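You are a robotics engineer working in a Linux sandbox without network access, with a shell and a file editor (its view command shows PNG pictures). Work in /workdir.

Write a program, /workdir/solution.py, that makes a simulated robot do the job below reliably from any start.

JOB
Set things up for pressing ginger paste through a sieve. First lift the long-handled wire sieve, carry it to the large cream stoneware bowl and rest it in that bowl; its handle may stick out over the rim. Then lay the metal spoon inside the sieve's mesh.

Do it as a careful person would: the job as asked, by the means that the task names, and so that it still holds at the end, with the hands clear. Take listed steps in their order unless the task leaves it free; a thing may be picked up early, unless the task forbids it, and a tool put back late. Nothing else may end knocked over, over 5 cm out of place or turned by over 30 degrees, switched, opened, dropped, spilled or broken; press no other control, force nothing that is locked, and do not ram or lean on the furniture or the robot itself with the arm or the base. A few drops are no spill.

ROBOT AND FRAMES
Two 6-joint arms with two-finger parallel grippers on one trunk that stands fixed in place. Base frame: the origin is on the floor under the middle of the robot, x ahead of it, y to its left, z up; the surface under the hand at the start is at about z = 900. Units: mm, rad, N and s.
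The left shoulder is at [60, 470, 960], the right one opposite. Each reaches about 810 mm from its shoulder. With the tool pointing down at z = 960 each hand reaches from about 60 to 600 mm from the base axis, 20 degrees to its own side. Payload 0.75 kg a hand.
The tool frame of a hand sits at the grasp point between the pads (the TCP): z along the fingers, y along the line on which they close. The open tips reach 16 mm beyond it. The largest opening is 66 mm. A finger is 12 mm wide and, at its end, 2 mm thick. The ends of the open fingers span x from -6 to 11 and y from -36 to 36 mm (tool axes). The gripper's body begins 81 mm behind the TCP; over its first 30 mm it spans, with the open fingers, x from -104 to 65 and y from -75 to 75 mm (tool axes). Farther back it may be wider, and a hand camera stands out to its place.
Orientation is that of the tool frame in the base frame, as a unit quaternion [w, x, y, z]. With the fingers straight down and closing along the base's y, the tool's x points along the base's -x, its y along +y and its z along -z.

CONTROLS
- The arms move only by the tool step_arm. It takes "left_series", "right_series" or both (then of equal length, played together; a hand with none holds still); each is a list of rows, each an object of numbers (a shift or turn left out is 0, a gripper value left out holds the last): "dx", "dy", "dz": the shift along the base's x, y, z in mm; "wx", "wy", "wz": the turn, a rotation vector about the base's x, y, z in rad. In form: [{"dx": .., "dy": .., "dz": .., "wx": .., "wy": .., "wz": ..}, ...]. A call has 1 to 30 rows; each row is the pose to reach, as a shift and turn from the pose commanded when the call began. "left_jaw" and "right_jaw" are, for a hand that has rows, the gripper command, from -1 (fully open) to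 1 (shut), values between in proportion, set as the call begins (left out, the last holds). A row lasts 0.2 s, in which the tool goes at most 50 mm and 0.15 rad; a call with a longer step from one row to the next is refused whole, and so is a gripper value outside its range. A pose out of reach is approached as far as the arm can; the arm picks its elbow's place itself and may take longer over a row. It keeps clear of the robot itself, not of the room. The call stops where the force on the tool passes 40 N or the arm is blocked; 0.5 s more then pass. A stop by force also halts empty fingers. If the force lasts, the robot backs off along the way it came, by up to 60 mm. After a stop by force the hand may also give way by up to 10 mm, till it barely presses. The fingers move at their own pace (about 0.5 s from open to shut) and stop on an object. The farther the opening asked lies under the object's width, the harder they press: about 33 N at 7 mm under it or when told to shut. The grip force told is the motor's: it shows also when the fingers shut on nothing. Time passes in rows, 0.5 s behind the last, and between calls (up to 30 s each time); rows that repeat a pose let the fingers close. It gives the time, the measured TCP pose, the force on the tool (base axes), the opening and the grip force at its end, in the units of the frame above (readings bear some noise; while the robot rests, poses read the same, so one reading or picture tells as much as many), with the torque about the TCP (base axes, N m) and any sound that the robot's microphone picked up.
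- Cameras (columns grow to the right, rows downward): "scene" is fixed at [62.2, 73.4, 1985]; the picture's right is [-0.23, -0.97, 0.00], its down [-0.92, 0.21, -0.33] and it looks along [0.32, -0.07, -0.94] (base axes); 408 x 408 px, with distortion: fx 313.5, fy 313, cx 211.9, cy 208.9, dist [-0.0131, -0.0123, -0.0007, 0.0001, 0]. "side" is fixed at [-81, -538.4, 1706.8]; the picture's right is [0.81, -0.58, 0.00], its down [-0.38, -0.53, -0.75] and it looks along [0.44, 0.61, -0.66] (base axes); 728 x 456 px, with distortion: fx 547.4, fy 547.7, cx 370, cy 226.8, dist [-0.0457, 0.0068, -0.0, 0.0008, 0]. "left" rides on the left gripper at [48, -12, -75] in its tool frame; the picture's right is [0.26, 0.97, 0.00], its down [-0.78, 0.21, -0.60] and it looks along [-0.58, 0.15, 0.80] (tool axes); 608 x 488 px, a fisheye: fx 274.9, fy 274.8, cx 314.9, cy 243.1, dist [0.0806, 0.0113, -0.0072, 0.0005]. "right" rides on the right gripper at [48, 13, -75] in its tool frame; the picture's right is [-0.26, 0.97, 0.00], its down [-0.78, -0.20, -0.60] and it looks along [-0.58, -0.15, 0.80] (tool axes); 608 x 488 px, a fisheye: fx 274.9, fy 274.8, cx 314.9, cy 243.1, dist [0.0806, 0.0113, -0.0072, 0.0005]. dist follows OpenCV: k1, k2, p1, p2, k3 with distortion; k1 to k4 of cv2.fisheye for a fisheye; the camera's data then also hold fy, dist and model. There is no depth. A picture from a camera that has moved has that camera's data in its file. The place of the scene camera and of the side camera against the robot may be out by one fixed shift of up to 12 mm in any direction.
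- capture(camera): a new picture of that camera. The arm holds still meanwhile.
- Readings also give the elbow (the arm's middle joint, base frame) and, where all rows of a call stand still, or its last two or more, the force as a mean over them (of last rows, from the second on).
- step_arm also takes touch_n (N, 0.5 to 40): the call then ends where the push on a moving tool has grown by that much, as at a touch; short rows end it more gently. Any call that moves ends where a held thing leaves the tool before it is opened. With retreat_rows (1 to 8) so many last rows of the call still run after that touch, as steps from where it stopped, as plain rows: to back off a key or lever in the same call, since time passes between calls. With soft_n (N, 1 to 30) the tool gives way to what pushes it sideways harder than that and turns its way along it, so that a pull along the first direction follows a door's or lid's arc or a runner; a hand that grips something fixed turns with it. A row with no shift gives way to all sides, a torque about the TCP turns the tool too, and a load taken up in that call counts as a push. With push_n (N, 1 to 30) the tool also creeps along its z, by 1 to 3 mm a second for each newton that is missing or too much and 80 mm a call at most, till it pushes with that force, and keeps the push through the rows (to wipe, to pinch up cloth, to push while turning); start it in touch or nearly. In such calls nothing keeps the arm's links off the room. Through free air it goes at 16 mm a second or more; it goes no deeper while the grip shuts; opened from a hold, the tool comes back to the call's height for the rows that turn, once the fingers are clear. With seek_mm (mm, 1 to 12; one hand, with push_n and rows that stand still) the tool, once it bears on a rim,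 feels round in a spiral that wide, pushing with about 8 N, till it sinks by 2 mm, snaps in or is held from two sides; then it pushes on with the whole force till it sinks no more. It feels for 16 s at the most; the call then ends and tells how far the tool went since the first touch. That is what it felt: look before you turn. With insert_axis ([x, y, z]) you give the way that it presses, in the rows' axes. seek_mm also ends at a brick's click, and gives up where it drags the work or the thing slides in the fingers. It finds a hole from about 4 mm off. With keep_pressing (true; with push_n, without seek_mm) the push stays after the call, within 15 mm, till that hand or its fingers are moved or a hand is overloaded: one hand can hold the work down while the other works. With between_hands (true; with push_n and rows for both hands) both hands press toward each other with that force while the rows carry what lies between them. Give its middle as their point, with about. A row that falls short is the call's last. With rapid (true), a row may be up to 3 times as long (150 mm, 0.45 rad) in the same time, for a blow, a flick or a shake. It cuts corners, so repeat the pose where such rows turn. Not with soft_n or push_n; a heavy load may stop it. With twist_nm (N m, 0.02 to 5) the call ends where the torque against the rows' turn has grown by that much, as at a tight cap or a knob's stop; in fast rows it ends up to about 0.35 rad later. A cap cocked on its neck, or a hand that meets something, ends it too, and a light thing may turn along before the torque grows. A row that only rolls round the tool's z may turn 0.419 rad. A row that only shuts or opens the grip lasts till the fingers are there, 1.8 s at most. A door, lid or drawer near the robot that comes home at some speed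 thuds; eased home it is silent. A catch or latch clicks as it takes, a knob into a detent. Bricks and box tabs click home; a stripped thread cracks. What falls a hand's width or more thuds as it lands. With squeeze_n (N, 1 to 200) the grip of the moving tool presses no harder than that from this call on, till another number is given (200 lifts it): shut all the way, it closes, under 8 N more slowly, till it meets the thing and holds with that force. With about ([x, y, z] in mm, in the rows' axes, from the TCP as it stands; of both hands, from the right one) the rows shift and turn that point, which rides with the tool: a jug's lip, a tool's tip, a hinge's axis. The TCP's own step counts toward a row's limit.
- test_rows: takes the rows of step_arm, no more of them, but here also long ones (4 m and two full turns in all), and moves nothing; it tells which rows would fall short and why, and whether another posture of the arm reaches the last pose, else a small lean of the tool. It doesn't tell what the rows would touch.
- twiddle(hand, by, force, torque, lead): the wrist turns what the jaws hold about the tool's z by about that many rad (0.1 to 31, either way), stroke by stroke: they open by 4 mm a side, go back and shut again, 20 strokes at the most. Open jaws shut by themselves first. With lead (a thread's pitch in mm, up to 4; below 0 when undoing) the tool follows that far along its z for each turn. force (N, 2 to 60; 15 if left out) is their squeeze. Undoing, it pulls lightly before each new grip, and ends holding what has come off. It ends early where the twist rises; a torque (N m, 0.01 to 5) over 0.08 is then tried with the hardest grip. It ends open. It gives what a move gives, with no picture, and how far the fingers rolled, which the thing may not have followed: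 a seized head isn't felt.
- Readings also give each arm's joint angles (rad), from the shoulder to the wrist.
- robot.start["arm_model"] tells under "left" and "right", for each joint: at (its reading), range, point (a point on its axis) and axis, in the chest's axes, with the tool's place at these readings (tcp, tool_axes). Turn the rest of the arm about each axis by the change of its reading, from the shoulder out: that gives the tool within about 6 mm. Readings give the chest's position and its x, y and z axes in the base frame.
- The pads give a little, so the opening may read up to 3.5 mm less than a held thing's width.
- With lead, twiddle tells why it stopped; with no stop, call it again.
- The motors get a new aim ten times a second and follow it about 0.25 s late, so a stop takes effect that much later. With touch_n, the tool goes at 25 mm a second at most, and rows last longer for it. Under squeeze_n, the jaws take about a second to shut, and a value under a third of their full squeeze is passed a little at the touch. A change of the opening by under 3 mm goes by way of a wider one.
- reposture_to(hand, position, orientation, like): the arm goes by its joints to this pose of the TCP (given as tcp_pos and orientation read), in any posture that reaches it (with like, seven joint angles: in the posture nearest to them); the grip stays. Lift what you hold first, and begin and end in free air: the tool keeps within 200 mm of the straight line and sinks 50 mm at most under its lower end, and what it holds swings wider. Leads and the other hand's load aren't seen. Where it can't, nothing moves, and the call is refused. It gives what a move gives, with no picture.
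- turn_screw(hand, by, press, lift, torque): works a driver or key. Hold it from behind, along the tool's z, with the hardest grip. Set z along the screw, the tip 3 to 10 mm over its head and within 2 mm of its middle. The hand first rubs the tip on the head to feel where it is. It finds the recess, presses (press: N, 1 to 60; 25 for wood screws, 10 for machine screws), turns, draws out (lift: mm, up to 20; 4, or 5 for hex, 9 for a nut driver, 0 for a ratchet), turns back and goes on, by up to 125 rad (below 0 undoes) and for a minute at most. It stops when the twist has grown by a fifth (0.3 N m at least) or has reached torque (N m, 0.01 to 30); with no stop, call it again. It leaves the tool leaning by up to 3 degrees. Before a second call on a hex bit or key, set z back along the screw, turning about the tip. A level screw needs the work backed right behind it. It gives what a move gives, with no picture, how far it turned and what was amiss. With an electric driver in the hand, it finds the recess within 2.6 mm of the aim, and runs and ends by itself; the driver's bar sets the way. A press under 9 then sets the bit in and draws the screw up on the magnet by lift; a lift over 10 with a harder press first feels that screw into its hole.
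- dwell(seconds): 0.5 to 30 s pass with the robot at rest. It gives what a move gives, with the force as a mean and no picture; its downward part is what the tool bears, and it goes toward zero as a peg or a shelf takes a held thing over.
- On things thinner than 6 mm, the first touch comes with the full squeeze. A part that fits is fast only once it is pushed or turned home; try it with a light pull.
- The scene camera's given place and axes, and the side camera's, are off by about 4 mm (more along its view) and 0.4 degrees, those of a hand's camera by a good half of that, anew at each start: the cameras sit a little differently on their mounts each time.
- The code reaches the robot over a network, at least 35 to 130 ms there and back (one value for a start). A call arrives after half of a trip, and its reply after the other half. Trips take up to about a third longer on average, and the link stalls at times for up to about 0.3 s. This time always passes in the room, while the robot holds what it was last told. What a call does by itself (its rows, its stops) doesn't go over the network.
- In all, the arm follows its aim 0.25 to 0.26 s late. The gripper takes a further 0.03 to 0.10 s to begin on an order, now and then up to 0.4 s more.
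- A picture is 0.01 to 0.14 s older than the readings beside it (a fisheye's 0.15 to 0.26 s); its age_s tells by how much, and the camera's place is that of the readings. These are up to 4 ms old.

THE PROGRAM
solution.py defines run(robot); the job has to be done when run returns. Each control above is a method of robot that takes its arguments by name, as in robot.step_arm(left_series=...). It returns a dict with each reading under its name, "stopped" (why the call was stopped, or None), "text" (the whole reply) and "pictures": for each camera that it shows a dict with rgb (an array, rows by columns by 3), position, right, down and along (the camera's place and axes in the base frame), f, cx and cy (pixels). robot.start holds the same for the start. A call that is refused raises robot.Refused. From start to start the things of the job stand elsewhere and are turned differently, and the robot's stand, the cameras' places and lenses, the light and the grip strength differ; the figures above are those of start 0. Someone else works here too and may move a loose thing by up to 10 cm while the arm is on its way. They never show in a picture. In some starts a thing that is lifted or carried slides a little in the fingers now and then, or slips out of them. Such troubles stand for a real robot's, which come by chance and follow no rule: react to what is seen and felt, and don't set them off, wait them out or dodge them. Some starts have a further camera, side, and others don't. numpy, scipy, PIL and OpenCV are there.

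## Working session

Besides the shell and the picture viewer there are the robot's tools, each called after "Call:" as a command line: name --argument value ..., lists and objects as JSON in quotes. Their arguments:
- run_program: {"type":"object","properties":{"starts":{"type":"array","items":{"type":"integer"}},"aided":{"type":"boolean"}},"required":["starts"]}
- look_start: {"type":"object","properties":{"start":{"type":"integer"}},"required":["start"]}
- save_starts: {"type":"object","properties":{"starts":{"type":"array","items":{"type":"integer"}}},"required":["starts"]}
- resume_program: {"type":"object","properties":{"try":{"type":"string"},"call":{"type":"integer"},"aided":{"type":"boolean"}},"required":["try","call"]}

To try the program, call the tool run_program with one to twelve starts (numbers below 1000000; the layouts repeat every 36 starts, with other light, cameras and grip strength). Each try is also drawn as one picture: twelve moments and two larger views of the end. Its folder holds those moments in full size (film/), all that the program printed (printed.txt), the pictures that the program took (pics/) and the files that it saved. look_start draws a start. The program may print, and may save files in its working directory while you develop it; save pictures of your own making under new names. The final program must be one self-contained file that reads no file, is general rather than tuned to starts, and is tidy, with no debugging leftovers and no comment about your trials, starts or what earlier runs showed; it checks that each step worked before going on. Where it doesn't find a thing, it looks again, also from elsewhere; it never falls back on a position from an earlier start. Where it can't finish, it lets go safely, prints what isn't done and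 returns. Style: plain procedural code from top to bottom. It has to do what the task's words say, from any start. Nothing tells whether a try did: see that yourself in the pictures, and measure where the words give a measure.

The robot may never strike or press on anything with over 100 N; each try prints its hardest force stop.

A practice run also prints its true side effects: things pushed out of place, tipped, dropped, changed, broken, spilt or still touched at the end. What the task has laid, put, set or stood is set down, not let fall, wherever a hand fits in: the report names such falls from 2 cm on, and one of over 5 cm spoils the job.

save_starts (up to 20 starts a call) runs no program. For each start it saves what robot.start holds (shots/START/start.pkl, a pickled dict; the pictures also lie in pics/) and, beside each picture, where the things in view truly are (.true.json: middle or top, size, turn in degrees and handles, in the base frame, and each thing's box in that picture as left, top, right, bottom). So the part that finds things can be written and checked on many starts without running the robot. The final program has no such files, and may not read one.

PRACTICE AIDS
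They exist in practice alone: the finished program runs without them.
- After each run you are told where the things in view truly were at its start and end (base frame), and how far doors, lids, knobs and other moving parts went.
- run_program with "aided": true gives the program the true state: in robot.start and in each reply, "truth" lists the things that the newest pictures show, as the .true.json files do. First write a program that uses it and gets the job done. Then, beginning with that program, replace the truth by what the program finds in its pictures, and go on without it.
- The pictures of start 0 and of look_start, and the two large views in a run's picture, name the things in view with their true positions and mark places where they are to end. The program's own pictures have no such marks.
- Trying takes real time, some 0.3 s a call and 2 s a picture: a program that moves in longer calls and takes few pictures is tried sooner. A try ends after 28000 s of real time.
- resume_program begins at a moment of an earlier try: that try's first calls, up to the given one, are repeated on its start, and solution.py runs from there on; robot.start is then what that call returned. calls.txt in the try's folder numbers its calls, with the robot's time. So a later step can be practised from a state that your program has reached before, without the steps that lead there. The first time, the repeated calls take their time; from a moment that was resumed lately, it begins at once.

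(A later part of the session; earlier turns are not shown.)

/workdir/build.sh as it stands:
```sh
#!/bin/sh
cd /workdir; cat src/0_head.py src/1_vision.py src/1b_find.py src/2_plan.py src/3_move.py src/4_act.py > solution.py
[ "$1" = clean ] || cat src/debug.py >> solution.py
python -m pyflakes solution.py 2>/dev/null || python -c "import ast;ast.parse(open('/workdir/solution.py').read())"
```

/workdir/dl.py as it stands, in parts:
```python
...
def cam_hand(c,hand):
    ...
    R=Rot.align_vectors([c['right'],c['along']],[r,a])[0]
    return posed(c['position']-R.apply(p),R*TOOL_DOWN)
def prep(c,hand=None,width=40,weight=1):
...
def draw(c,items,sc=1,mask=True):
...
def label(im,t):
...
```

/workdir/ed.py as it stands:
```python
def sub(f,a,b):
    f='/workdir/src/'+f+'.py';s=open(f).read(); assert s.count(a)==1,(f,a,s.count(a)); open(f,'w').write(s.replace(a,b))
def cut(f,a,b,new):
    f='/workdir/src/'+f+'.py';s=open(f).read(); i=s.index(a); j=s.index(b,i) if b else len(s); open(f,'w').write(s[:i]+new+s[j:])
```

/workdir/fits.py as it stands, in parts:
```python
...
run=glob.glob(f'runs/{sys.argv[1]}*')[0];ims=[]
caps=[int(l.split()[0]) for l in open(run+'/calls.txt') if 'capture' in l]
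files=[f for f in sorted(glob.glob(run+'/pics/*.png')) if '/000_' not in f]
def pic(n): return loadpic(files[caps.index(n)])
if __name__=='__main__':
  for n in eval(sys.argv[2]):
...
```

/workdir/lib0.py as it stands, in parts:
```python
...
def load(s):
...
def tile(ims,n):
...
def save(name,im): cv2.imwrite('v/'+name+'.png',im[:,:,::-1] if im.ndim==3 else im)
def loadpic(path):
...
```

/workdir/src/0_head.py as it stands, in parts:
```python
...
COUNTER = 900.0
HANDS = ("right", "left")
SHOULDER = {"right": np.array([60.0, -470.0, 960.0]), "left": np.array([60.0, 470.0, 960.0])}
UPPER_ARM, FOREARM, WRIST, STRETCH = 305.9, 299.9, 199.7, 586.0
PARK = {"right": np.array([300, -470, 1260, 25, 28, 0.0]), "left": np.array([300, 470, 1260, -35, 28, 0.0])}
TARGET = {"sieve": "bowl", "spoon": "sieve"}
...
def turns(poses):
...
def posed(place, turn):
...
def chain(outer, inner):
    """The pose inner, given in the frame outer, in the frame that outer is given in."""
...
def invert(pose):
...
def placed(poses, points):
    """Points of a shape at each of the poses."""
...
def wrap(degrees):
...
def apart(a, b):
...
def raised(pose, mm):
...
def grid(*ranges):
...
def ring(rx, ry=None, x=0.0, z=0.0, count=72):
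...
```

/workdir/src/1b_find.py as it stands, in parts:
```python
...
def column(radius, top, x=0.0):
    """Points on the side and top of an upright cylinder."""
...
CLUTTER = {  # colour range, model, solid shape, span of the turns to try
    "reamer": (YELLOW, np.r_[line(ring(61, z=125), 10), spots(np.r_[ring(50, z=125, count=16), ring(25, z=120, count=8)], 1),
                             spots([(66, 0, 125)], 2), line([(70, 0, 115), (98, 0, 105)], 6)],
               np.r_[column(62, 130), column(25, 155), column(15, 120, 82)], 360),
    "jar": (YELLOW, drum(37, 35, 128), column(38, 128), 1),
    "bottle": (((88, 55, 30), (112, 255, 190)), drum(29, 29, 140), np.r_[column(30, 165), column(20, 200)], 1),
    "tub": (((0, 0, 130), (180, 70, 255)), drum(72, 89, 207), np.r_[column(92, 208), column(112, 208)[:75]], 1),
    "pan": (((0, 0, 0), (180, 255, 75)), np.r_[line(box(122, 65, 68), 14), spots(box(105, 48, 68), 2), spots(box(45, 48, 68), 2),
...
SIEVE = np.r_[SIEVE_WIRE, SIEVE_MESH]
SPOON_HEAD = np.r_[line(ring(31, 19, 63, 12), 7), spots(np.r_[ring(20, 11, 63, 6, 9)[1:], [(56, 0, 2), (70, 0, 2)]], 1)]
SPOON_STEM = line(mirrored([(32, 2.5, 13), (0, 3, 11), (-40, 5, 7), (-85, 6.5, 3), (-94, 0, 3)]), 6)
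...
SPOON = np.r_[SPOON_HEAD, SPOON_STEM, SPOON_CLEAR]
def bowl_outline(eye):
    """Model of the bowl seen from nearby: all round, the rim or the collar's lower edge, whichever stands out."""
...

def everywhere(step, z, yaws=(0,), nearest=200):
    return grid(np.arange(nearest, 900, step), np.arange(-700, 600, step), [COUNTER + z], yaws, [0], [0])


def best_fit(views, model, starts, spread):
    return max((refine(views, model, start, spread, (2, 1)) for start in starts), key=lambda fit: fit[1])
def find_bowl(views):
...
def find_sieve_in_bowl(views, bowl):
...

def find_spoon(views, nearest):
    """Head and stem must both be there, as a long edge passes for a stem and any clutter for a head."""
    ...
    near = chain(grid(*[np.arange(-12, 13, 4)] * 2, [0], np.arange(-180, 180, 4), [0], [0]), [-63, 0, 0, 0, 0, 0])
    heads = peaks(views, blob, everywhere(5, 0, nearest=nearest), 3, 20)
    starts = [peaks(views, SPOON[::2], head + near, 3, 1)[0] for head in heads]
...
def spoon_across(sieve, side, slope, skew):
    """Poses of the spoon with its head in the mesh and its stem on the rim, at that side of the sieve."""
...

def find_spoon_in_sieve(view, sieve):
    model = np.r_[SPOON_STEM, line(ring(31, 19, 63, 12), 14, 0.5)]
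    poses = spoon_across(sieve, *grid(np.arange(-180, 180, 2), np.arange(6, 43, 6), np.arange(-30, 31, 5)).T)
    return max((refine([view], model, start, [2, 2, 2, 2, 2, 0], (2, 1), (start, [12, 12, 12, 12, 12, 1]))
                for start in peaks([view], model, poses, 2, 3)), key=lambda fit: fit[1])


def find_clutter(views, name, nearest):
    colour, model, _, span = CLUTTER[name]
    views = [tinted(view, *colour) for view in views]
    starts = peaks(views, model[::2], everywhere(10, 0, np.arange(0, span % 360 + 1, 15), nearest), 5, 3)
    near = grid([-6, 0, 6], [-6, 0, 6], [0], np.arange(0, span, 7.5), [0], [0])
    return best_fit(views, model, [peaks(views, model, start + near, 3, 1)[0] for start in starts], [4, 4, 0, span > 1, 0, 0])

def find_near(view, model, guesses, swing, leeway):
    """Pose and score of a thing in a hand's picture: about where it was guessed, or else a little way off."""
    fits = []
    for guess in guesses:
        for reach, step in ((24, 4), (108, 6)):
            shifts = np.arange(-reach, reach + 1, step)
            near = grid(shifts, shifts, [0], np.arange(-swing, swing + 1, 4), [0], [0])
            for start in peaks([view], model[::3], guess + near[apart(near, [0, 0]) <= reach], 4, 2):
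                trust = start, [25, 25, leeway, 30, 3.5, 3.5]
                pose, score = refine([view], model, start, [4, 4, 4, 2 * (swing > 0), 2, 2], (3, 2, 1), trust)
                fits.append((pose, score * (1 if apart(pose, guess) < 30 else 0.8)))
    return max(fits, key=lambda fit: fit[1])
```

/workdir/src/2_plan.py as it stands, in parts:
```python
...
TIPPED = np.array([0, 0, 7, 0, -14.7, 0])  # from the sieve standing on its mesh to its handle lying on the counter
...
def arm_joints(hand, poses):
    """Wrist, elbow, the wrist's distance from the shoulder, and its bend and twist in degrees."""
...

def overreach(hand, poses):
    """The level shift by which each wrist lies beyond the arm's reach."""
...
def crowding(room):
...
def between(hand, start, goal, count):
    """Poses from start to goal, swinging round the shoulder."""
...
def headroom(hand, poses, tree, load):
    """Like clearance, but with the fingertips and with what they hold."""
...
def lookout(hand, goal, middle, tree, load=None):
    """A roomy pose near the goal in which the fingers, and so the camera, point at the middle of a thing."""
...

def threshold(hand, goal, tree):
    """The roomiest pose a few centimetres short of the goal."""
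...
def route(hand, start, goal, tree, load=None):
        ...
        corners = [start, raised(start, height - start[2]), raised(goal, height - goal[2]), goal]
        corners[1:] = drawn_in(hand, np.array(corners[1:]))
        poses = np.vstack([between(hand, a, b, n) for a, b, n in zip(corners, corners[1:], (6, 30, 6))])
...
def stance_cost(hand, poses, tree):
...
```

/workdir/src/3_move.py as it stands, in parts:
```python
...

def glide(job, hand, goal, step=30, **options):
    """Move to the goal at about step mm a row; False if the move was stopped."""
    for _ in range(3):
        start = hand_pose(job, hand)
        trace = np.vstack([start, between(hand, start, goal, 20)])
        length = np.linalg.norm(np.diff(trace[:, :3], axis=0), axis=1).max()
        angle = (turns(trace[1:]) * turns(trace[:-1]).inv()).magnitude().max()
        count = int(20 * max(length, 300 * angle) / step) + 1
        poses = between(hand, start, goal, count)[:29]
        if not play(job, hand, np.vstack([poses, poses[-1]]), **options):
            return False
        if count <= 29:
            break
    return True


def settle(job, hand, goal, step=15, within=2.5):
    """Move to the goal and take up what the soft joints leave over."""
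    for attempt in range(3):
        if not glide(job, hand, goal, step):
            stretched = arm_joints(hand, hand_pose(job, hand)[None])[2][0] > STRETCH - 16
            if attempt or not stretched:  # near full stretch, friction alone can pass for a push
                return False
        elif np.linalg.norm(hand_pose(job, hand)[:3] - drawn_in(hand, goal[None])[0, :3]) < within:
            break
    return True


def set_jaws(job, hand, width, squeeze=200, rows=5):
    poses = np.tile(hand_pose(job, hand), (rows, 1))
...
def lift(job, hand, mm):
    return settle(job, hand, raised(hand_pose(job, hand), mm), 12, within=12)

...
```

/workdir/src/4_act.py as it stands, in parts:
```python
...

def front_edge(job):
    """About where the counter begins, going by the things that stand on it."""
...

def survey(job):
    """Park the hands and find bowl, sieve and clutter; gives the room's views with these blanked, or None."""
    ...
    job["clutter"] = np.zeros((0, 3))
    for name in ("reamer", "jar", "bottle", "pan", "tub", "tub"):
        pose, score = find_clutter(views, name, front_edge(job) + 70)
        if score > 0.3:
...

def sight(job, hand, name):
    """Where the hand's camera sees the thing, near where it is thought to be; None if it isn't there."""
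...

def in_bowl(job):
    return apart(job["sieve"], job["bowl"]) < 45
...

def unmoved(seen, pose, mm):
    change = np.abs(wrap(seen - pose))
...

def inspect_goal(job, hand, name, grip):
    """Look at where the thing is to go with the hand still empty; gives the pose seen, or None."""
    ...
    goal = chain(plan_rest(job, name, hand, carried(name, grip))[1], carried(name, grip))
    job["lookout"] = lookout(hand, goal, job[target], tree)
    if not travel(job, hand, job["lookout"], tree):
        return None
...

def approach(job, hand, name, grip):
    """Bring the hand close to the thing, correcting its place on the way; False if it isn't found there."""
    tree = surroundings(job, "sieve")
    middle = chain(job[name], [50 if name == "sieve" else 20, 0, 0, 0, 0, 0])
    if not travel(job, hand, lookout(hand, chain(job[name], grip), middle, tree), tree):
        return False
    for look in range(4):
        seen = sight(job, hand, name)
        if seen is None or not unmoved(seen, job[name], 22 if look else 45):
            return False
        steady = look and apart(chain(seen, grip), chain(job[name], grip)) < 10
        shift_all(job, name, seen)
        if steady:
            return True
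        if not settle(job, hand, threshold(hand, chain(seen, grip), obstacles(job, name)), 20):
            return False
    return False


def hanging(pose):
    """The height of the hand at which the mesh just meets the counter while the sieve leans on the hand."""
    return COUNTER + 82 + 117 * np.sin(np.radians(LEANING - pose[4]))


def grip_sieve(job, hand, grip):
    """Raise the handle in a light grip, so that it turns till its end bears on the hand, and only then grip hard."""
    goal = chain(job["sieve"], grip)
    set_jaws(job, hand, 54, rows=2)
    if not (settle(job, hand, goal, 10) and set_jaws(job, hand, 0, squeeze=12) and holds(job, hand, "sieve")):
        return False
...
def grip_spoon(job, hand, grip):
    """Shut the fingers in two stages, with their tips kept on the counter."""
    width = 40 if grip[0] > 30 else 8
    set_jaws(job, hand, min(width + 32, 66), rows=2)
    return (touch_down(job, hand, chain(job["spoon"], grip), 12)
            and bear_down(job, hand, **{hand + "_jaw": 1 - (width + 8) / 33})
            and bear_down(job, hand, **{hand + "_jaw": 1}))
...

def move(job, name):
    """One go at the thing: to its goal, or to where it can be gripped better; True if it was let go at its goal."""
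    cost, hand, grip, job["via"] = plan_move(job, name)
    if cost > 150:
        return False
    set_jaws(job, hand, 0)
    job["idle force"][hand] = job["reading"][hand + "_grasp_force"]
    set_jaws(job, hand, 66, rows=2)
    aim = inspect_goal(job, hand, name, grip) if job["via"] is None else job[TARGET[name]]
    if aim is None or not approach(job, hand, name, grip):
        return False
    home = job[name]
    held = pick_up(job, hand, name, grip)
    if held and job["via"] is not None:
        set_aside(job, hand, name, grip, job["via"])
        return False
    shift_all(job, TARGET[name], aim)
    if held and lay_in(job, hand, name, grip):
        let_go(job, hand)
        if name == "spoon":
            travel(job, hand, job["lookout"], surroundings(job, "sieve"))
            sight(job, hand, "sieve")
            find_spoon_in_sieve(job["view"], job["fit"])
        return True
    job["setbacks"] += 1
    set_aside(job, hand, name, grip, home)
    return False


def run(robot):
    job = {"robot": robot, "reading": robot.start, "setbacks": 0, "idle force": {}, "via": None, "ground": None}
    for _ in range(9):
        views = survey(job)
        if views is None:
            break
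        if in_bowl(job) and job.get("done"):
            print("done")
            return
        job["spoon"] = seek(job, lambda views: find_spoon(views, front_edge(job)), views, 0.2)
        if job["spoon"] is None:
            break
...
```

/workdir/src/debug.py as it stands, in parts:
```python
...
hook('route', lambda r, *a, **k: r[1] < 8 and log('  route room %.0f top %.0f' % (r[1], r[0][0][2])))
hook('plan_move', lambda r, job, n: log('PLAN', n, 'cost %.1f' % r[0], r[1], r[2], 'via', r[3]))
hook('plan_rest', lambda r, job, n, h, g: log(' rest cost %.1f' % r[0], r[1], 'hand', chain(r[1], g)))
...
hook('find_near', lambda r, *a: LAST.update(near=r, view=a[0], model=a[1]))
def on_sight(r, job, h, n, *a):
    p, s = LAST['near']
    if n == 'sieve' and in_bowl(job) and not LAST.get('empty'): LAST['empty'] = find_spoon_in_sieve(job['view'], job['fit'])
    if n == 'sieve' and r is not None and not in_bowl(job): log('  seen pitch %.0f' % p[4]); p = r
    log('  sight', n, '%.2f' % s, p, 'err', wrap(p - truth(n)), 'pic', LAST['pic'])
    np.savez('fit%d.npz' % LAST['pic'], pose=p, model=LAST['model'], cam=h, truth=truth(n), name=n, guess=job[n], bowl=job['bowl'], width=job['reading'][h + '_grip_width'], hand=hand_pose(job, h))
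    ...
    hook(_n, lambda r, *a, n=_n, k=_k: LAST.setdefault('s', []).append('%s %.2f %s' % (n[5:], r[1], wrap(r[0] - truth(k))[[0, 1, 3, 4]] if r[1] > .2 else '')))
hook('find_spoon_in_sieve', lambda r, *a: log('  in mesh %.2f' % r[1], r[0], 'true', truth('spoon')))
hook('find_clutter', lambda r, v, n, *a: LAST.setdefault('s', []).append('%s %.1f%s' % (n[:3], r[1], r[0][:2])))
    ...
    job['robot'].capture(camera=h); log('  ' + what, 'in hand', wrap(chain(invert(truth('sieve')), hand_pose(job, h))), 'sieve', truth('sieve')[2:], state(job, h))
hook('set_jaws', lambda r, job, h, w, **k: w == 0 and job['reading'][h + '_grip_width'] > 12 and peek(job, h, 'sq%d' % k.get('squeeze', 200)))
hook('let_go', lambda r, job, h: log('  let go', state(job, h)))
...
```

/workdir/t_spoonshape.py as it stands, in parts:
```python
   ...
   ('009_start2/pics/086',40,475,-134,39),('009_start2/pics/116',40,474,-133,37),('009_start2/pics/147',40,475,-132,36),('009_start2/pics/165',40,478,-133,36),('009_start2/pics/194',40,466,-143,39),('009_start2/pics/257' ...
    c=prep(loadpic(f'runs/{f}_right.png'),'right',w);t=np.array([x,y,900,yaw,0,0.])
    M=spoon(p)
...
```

View /workdir/v/a.png

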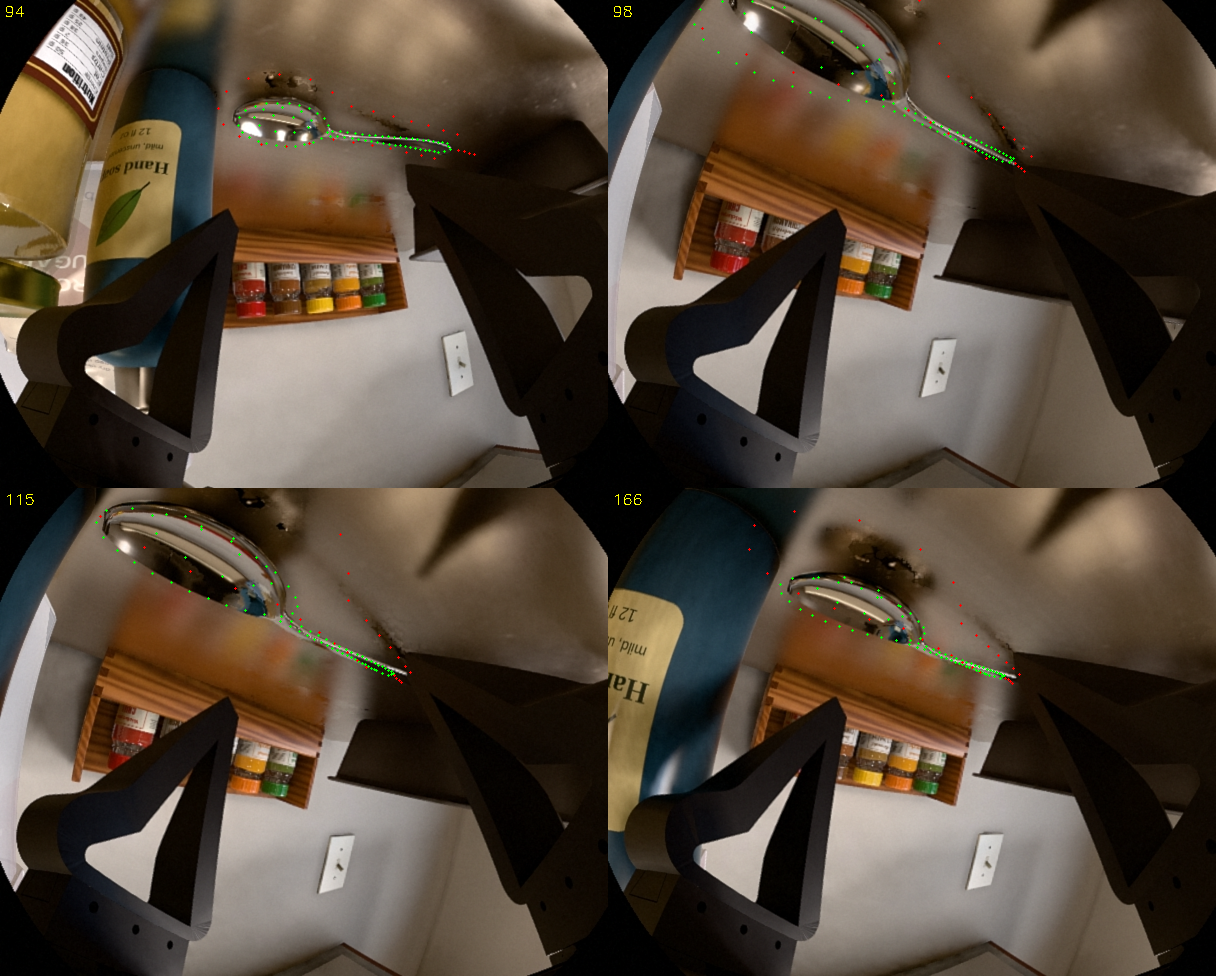

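```bash
cd /workdir
cat > t_mesh.py <<'E'
from dl import *
from multiprocessing import Pool
def items(pat):
    for run in sorted(glob.glob(f'runs/{pat}')):
        caps=[int(l.split()[0]) for l in open(run+'/calls.txt') if 'capture' in l]
        files=[f for f in sorted(glob.glob(run+'/pics/*.png')) if '/000_' not in f]
        for f in sorted(glob.glob(run+'/fit*.npz')):
            z=dict(np.load(f));n=int(re.findall(r'fit(\d+)',f)[0])
            if str(z['name'])=='sieve' and z['pose'][4]>5 and apart(z['pose'],z['bowl'])<60: yield run,n,files[caps.index(n)],z
def one(a):
    run,n,f,z=a;c=prep(loadpic(f),str(z['cam']),float(z['width']))
    p,s=find_spoon_in_sieve(c,z['pose'])
    im=draw(c,[(SPOON_STEM,p),(SPOON_HEAD[:20],p)],0.5,False)[:170,50:270]
    return '%s %d'%(run[5:].replace('_start','/'),n),s,label(im.copy(),'%.2f'%s)
if __name__=='__main__':
    R=Pool(2).map(one,[a for p in sys.argv[1].split(',') for a in items(p+'_*')])
    R.sort(key=lambda r:r[1])
    print('; '.join('%s %.2f'%r[:2] for r in R))
    sl=eval(sys.argv[2]) if len(sys.argv)>2 else slice(None)
    save('a',tile([r[2] for r in R][sl],6))
E
python - <<'E'
from ed import *
cut('1b_find','def find_spoon_in_sieve','def find_clutter','''def find_spoon_in_sieve(view, sieve):
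    """Only what shows within the rim counts; an empty mesh has no long straight edges."""
    outside = np.ones(view["field"].shape, np.float32)
    blot(view, outside, placed(sieve, ring(79)))
    views = [dict(view, field=view["field"] * (1 - outside))]
    poses = spoon_across(sieve, *grid(np.arange(-180, 180, 2), np.arange(6, 43, 6), np.arange(-30, 31, 5)).T)
    model = SPOON_STEM[SPOON_STEM[:, 0] > -45]
    return max((refine(views, model, start, [1, 1, 1, 1, 1, 0], (2, 1), (start, [6, 6, 6, 6, 6, 1]))
                for start in peaks(views, model, poses, 2, 3)), key=lambda fit: fit[1])


''')
E
OMP_NUM_THREADS=1 python t_mesh.py 024,025
```

```text
025/6 93 0.12; 025/6 116 0.14; 025/6 169 0.15; 024/6 84 0.15; 025/19 86 0.18; 025/19 126 0.18; 024/2 97 0.18; 024/3 104 0.20; 025/7 67 0.41; 024/7 60 0.42; 025/20 71 0.45; 025/19 160 0.48; 024/3 147 0.52; 025/6 208 0.53; 024/3 204 0.54; 024/3 185 0.56; 024/3 221 0.57; 024/3 167 0.58; 025/7 100 0.61
```

View /workdir/v/a.png

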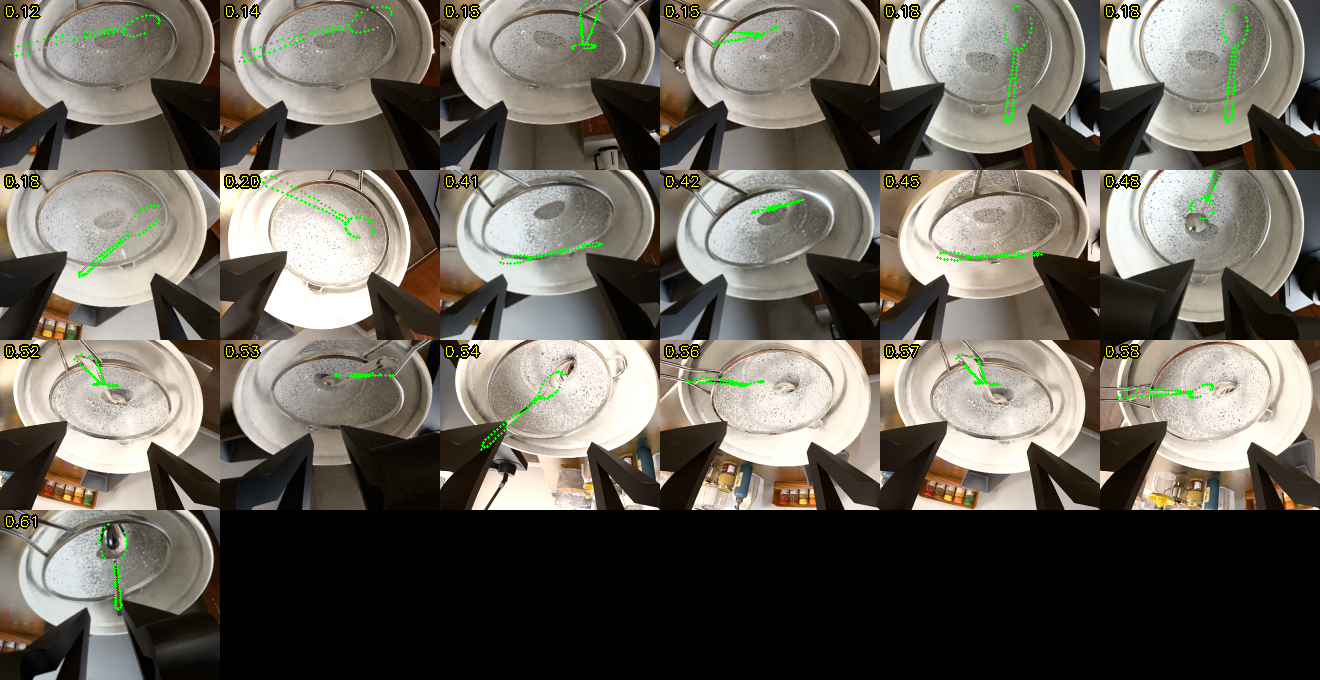

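```bash
cd /workdir && cat > t_mesh2.py <<'E'
from dl import *
from multiprocessing import Pool
def items(pat):
    for run in sorted(glob.glob(f'runs/{pat}')):
        fs=sorted(glob.glob(run+'/pics/*.png'));num={int(os.path.basename(f)[:3]):f for f in fs if '/000_' not in f}
        for n,f in num.items():
            if f.endswith('scene.png') and num.get(n+2,'').endswith('right.png') and num.get(n+3,'').endswith('left.png') and n>20: yield run,n,f,num[n+1]
def one(a):
    run,n,f,g=a;V=[prep(loadpic(x)) for x in (f,g)]
    b,_=find_bowl(V);sv,s=find_sieve_in_bowl(V,b)
    if s<0.7: return None
    out=[];ims=[]
    for c in V:
        q=refine([c],SIEVE,sv,[4,4,0,2,0,0],(2,1))[0]
        p,s=find_spoon_in_sieve(c,q);out.append(s)
        u,v=[int(t[0]) for t in project(c,q[None,:3])];k=c['f']/np.linalg.norm(c['position']-q[:3]);r=int(105*k)
        im=draw(c,[(SPOON_STEM[::6],p)],3,False)[max(0,3*(v-r)):3*(v+r),max(0,3*(u-r)):3*(u+r)]
        ims.append(label(cv2.resize(im,(110,110),interpolation=cv2.INTER_AREA),'%.2f'%s))
    return '%s %d'%(run[5:].replace('_start','/'),n),out,np.hstack(ims)
if __name__=='__main__':
    R=[r for r in Pool(2).map(one,[a for p in sys.argv[1].split(',') for a in items(p+'_*')]) if r]
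    R.sort(key=lambda r:r[1][0])
    print('; '.join('%s %.2f %.2f'%(r[0],*r[1]) for r in R))
    sl=eval(sys.argv[2]) if len(sys.argv)>2 else slice(None)
    save('a',tile([r[2] for r in R][sl],6))
E
sed -i 's/placed(sieve, ring(79))/placed(sieve, ring(76))/; s/np.arange(6, 43, 6), np.arange(-30, 31, 5)/np.arange(6, 43, 6), np.arange(-20, 21, 5)/' src/1b_find.py
OMP_NUM_THREADS=1 python t_mesh2.py 016,017,024,025 >/dev/null
```

```text
(no output)
```

View /workdir/v/a.png

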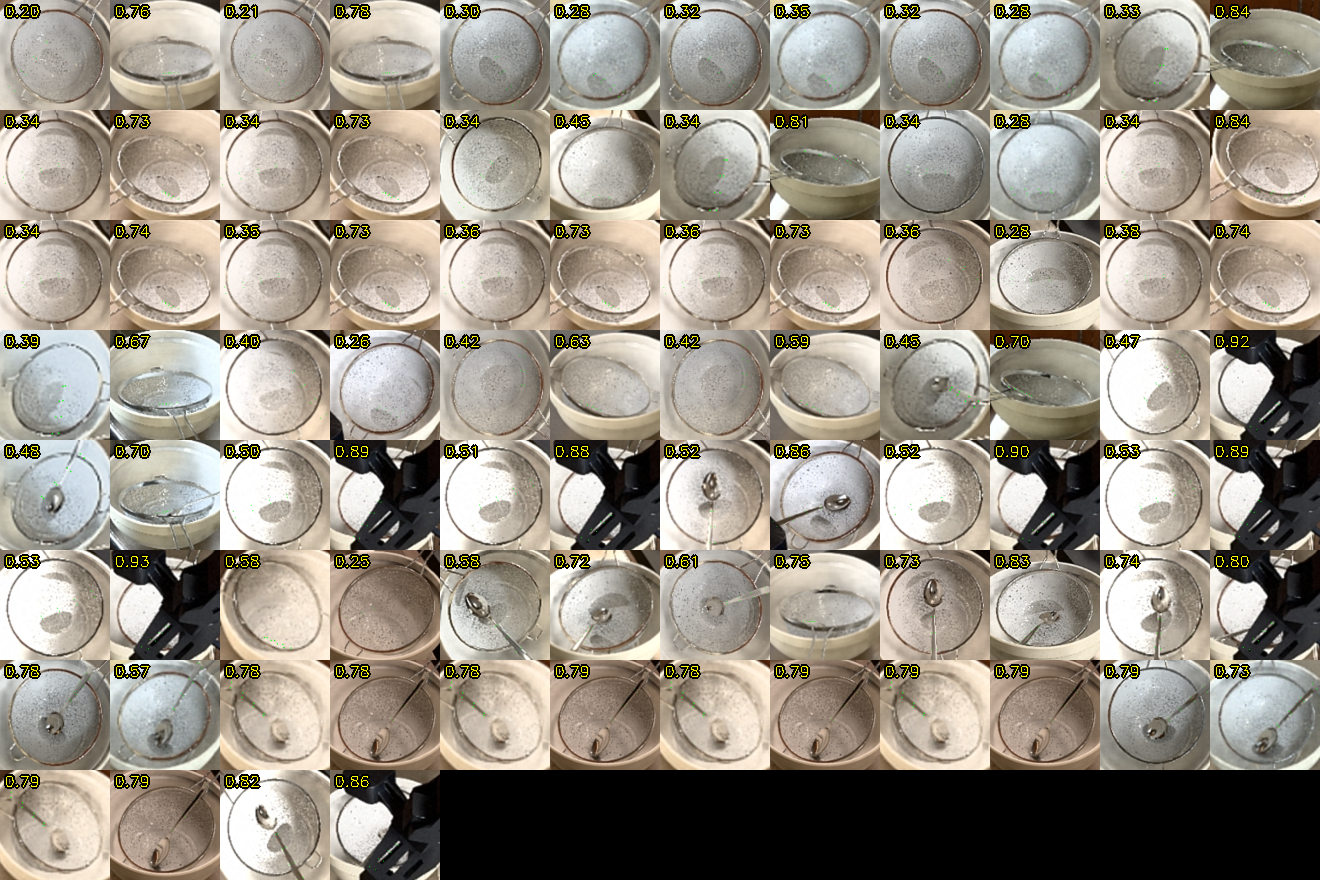

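```bash
cd /workdir && ls shots | while read s; do ls shots/$s/pics | grep -q side.png || echo noside $s; done; python - <<'E'
from ed import *
# search areas
cut('1b_find','def everywhere','def best_fit','''def everywhere(step, z, yaws=(0,), ground=None):
    """Poses all over the counter, or only round the given places on it and not in front of them."""
    poses = grid(np.arange(200, 900, step), np.arange(-700, 600, step), [COUNTER + z], yaws, [0], [0])
    if ground is None:
        return poses
    return poses[(apart(poses[:, None], ground).min(1) < 390) & (poses[:, 0] > ground[:, 0].min() - 70)]


''')
sub('1b_find','def find_spoon(views, nearest):','def find_spoon(views, ground):')
sub('1b_find','everywhere(5, 0, nearest=nearest)','everywhere(5, 0, ground=ground)')
sub('1b_find','def find_clutter(views, name, nearest):','def find_clutter(views, name, ground):')
sub('1b_find','15), nearest), 5, 3)','15), ground), 5, 3)')
sub('1b_find','np.r_[column(62, 130), column(25, 155), column(15, 120, 82)]','np.r_[column(66, 132), column(25, 158), column(18, 122, 82)]')
sub('1b_find','column(38, 128), 1)','column(44, 132), 1)')
sub('1b_find','np.r_[column(30, 165), column(20, 200)]','np.r_[column(40, 170), column(30, 205)]')
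sub('1b_find','np.r_[column(92, 208), column(112, 208)[:75]]','np.r_[column(94, 208), column(112, 208)[:75]]')
cut('1b_find','def find_near',None,'''def find_near(view, model, guesses, swing, leeway):
    """Pose and score of a thing in a hand's picture: about where it was guessed, or else a little way off."""
    fits = []
    for guess in guesses:
        for reach, step in ((24, 4), (108, 6)):
            shifts = np.arange(-reach, reach + 1, step)
            near = grid(shifts, shifts, [0], np.arange(-swing, swing + 1, 4), [0], [0])
            for start in peaks([view], model[::3], guess + near[apart(near, [0, 0]) <= reach], 4, 2):
                trust = start, [25, 25, leeway, 3 + swing, 3.5, 3.5]
                pose, score = refine([view], model, start, [4, 4, 4, 2, 2, 2], (3, 2, 1), trust)
                fits.append((pose, score * (1 if apart(pose, guess) < 30 else 0.8)))
    return max(fits, key=lambda fit: fit[1])
''')
# transit stretch
cut('2_plan','def overreach','def gap','''def overreach(hand, poses, stretch):
    """The level shift by which each wrist lies beyond that stretch of the arm."""
    wrist = arm_joints(hand, poses)[0] - SHOULDER[hand]
    allowed = np.sqrt(np.maximum(stretch ** 2 - wrist[:, 2:] ** 2, 1))
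    return wrist * [1, 1, 0] * np.maximum(1 - allowed / np.linalg.norm(wrist[:, :2], axis=1, keepdims=True), 0)


def drawn_in(hand, poses, stretch=STRETCH):
    """The poses, leant and then moved toward the shoulder where the arm is too short for them."""
    lean = np.cross(overreach(hand, poses, stretch), [0, 0, 1]) / WRIST
    lean /= np.maximum(np.linalg.norm(lean, axis=1, keepdims=True) / 0.2, 1)
    poses = posed(poses[:, :3], Rot.from_rotvec(lean) * turns(poses))
    return posed(poses[:, :3] - overreach(hand, poses, stretch), turns(poses))


''')
sub('2_plan','corners[1:] = drawn_in(hand, np.array(corners[1:]))','corners[1:] = *drawn_in(hand, np.array(corners[1:3]), EASY_STRETCH), *drawn_in(hand, goal[None])')
sub('0_head','UPPER_ARM, FOREARM, WRIST, STRETCH = 305.9, 299.9, 199.7, 586.0','UPPER_ARM, FOREARM, WRIST = 305.9, 299.9, 199.7\nSTRETCH, EASY_STRETCH = 586.0, 572.0  # from shoulder to wrist; beyond the easy one, joint friction can pass for a push')
sub('2_plan','def threshold','''def overlook(job, tree):
    """The hand that can look most squarely into the sieve, and its pose for that."""
    yaw, pitch, back = grid(np.arange(-90, 91, 15), np.arange(-6, 49, 6), [130, 160]).T
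    poses = chain(np.c_[np.tile(job["sieve"][:3], (len(yaw), 1)), yaw, pitch, 0 * yaw], back[:, None] * [0, 0, 1, 0, 0, 0])
    eye = chain(invert(job["sieve"]), chain(poses, [-48, 0, 75, 0, 0, 0]))
    slant = apart(eye, [0, 0]) / eye[:, 2]
    cost = np.array([(slant / 0.3) ** 2 + crowding(headroom(hand, poses, tree, None) - 15) + stance_cost(hand, poses, tree)
                     for hand in HANDS])
    hand, best = np.unravel_index(cost.argmin(), cost.shape)
    return HANDS[hand], poses[best]


def threshold''')
cut('3_move','def glide','def set_jaws','''def glide(job, hand, goal, step=30, **options):
    """Move to the goal at about step mm a row; False if the move was stopped."""
    for _ in range(4):
        start = hand_pose(job, hand)
        trace = np.vstack([start, between(hand, start, goal, 20)])
        length = np.linalg.norm(np.diff(trace[:, :3], axis=0), axis=1).max()
        angle = (turns(trace[1:]) * turns(trace[:-1]).inv()).magnitude().max()
        count = int(20 * max(length, 300 * angle) / step) + 1
        poses = between(hand, start, goal, count)[:29]
        if play(job, hand, np.vstack([poses, poses[-1]]), **options):
            if count <= 29:
                return True
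        elif arm_joints(hand, hand_pose(job, hand)[None])[2][0] < EASY_STRETCH - 5:
            break
    return False


def settle(job, hand, goal, step=15, within=2.5):
    """Move to the goal and take up what the soft joints leave over."""
    for _ in range(3):
        if not glide(job, hand, goal, step):
            return False
        if np.linalg.norm(hand_pose(job, hand)[:3] - drawn_in(hand, goal[None])[0, :3]) < within:
            break
    return True


''')
sub('3_move','return settle(job, hand, raised(hand_pose(job, hand), mm), 12, within=12)','''goal = drawn_in(hand, raised(hand_pose(job, hand), mm)[None], STRETCH if mm < 50 else EASY_STRETCH)[0]
    return settle(job, hand, goal, 12, within=12)''')
cut('4_act','def front_edge','def survey','')
sub('4_act','''    for name in ("reamer", "jar", "bottle", "pan", "tub", "tub"):
        pose, score = find_clutter(views, name, front_edge(job) + 70)''','''    for name in CLUTTER:
        pose, score = find_clutter(views, name, job["ground"][:3])''')
cut('4_act','def sight','def in_bowl','''def sight(job, hand, name, close=False):
    """Where the hand's camera sees the thing, near where it is thought to be; None if it isn't there."""
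    view, pose = picture(job, hand), job[name]
    if name == "bowl":
        search = bowl_outline(view["position"] - pose[:3]), [pose], 0, 6
    elif name == "spoon":
        search = (SPOON, [pose], 0, 3) if close else (SPOON, [pose], 32, 1.5)
    elif in_bowl(job):
        search = SIEVE, [pose], 16, 6
    else:
        search = SIEVE, [on_counter(name, *pose[[0, 1, 3]]) + tip for tip in (0, TIPPED)], 24, 5
    seen, score = find_near(view, *search)
    if score < 0.2:
        return None
    if name != "sieve" or in_bowl(job):
        return np.r_[seen[:2], pose[2], pose[3] if close or name == "bowl" else seen[3], pose[4:]]
    lying = on_counter(name, 0, 0, seen[3]) + TIPPED * (seen[4] + pose[4] < -30) + [0, 0, 0, 0, 0, np.clip(seen[5], -5, 5)]
    lying[:2] = (chain(seen, [116, 0, 0, 0, 0, 0]) - chain(lying, [116, 0, 0, 0, 0, 0]))[:2]
    return lying


def locate_spoon(job, views):
    """The spoon on the counter, but not at a place where a hand has twice looked for it in vain."""
    def finder(views):
        for pose in job["mirages"]:
            if (apart(job["mirages"], pose) < 30).sum() > 1:
                views = without(views, placed(pose, ring(100, 30)))
        return find_spoon(views, job["ground"][:3])
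    return seek(job, finder, views, 0.2)


def spoon_in_mesh(job):
    """Look into the sieve from above."""
    tree = surroundings(job, "sieve")
    hand, pose = overlook(job, tree)
    travel(job, hand, pose, tree)
    view = picture(job, hand)
    park(job, hand)
    sieve, score = find_near(view, SIEVE, [job["sieve"]], 16, 6)
    return score > 0.2 and find_spoon_in_sieve(view, sieve)[1] > 0.33


''')
cut('4_act','def approach','def hanging','''def approach(job, hand, name, grip):
    """Bring the hand close to the thing, correcting its place on the way; False if it isn't found there."""
    tree = surroundings(job, "sieve")
    middle = chain(job[name], [50 if name == "sieve" else 20, 0, 0, 0, 0, 0])
    if not travel(job, hand, lookout(hand, chain(job[name], grip), middle, tree), tree):
        return False
    seen = sight(job, hand, name)
    if seen is None or apart(seen, job[name]) > 45 or abs(wrap(seen[3] - job[name][3])) > 20:
        job["mirages"] += [job[name]] if name == "spoon" else []
        return False
    shift_all(job, name, seen)
    set_jaws(job, hand, 54 if name == "sieve" else 66 if grip[0] > 30 else 42, rows=2)
    for _ in range(2):
        if not settle(job, hand, threshold(hand, chain(job[name], grip), obstacles(job, name)), 20):
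            return False
        seen = sight(job, hand, name, close=True)
        change = np.inf if seen is None else apart(chain(seen, grip), chain(job[name], grip))
        if change > 32:
            return False
        shift_all(job, name, seen)
        if change < 10:
            break
    return True


''')
cut('4_act','def unmoved','def inspect_goal','')
sub('4_act','''    set_jaws(job, hand, 54, rows=2)
''','')
sub('4_act','''    width = 40 if grip[0] > 30 else 8
    set_jaws(job, hand, min(width + 32, 66), rows=2)
''','')
sub('4_act','1 - (width + 8) / 33}','1 - (48 if grip[0] > 30 else 16) / 33}')
sub('4_act','''    job["lookout"] = lookout(hand, goal, job[target], tree)
    if not travel(job, hand, job["lookout"], tree):''','''    if not travel(job, hand, lookout(hand, goal, job[target], tree), tree):''')
cut('4_act','def move(',None,'''def move(job, name):
    """One go at the thing: to its goal, or to a place where it can be gripped better."""
    cost, hand, grip, job["via"] = plan_move(job, name)
    if cost > 150:
        return
    set_jaws(job, hand, 0)
    job["idle force"][hand] = job["reading"][hand + "_grasp_force"]
    set_jaws(job, hand, 66, rows=2)
    aim = inspect_goal(job, hand, name, grip) if job["via"] is None else job[TARGET[name]]
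    if aim is None or not approach(job, hand, name, grip):
        job["setbacks"] += 0.5
        return
    home, held = job[name], pick_up(job, hand, name, grip)
    if held and job["via"] is not None:
        set_aside(job, hand, name, grip, job["via"])
        return
    if held:
        job["carried"] = name
        home = home + (aim - job[TARGET[name]]) * 0
        shift_all(job, TARGET[name], aim)
    if held and lay_in(job, hand, name, grip):
        let_go(job, hand)
    else:
        job["setbacks"] += 1
        set_aside(job, hand, name, grip, home)


def run(robot):
    job = {"robot": robot, "reading": robot.start, "ground": None, "via": None, "carried": None,
           "idle force": {}, "mirages": [], "setbacks": 0}
    trouble = "it did not work out in twelve goes"
    for _ in range(12):
        views = survey(job)
        if views is None:
            trouble = "the bowl or the sieve is nowhere to be seen"
            break
        if in_bowl(job):
            if job["carried"] == "spoon" and spoon_in_mesh(job):
                print("Done: the sieve rests in the bowl and the spoon lies in its mesh.")
                return
            job["spoon"] = locate_spoon(job, views)
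            if job["spoon"] is None:
                trouble = "the spoon is nowhere to be seen"
                break
        else:
            job["spoon"] = find_spoon(views, job["ground"][:3])[0]
        job["ground"] = np.r_[job["ground"], job["spoon"][None, :2]][:4]
        move(job, "spoon" if in_bowl(job) else "sieve")
    for hand in HANDS:
        park(job, hand)
    placed_sieve = views is not None and in_bowl(job)
    print("Not done:", "the spoon is not in the sieve;" if placed_sieve else "sieve and spoon are not in place;", trouble)
''')
sub('4_act','''        home = home + (aim - job[TARGET[name]]) * 0
''','')
sub('debug',"    if n == 'sieve' and in_bowl(job) and not LAST.get('empty'): LAST['empty'] = find_spoon_in_sieve(job['view'], job['fit'])\n","")
sub('debug',"    if n == 'sieve' and r is not None and not in_bowl(job): log('  seen pitch %.0f' % p[4]); p = r\n","    if n == 'sieve' and r is not None and not in_bowl(job): p = np.r_[r[:4], p[4:]]\n")
sub('debug',"def on_sight(r, job, h, n, *a):","def on_sight(r, job, h, n, *a, **k):")
sub('debug',"hook('set_jaws', lambda r, job, h, w, **k: w == 0 and job['reading'][h + '_grip_width'] > 12 and peek","hook('set_jaws', lambda r, job, h, w, **k: w == 0 and 'squeeze' not in k and job['reading'][h + '_grip_width'] > 12 and peek")
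sub('debug',"hook('plan_move', lambda r, job, n: log(","hook('plan_move', lambda r, job, n: flush() or log(")
sub('debug',"hook('find_spoon_in_sieve', lambda r, *a: log('  in mesh %.2f' % r[1], r[0], 'true', truth('spoon')))","hook('find_spoon_in_sieve', lambda r, *a: log('  in mesh %.2f' % r[1], 'sieve %.2f' % LAST['near'][1], 'pic', LAST['pic']))")
E
./build.sh; grep -n '"tub"\|"pan"' src/1b_find.py | cut -c1-80
```

```text
30:    "tub": (((0, 0, 130), (180, 70, 255)), drum(72, 89, 207), np.r_[column(94
31:    "pan": (((0, 0, 0), (180, 255, 75)), np.r_[line(box(122, 65, 68), 14), sp
```

```bash
cd /workdir && python - <<'E'
from ed import *
sub('4_act','''            job["spoon"] = find_spoon(views, job["ground"][:3])[0]
        job["ground"] = np.r_[job["ground"], job["spoon"][None, :2]][:4]
''','''            pose, score = find_spoon(views, job["ground"][:3])
            job["spoon"] = pose if score > 0.2 else None
        if job["spoon"] is not None:
            job["ground"] = np.r_[job["ground"], job["spoon"][None, :2]][:4]
''')
E
./build.sh
```

```text
(no output)
```

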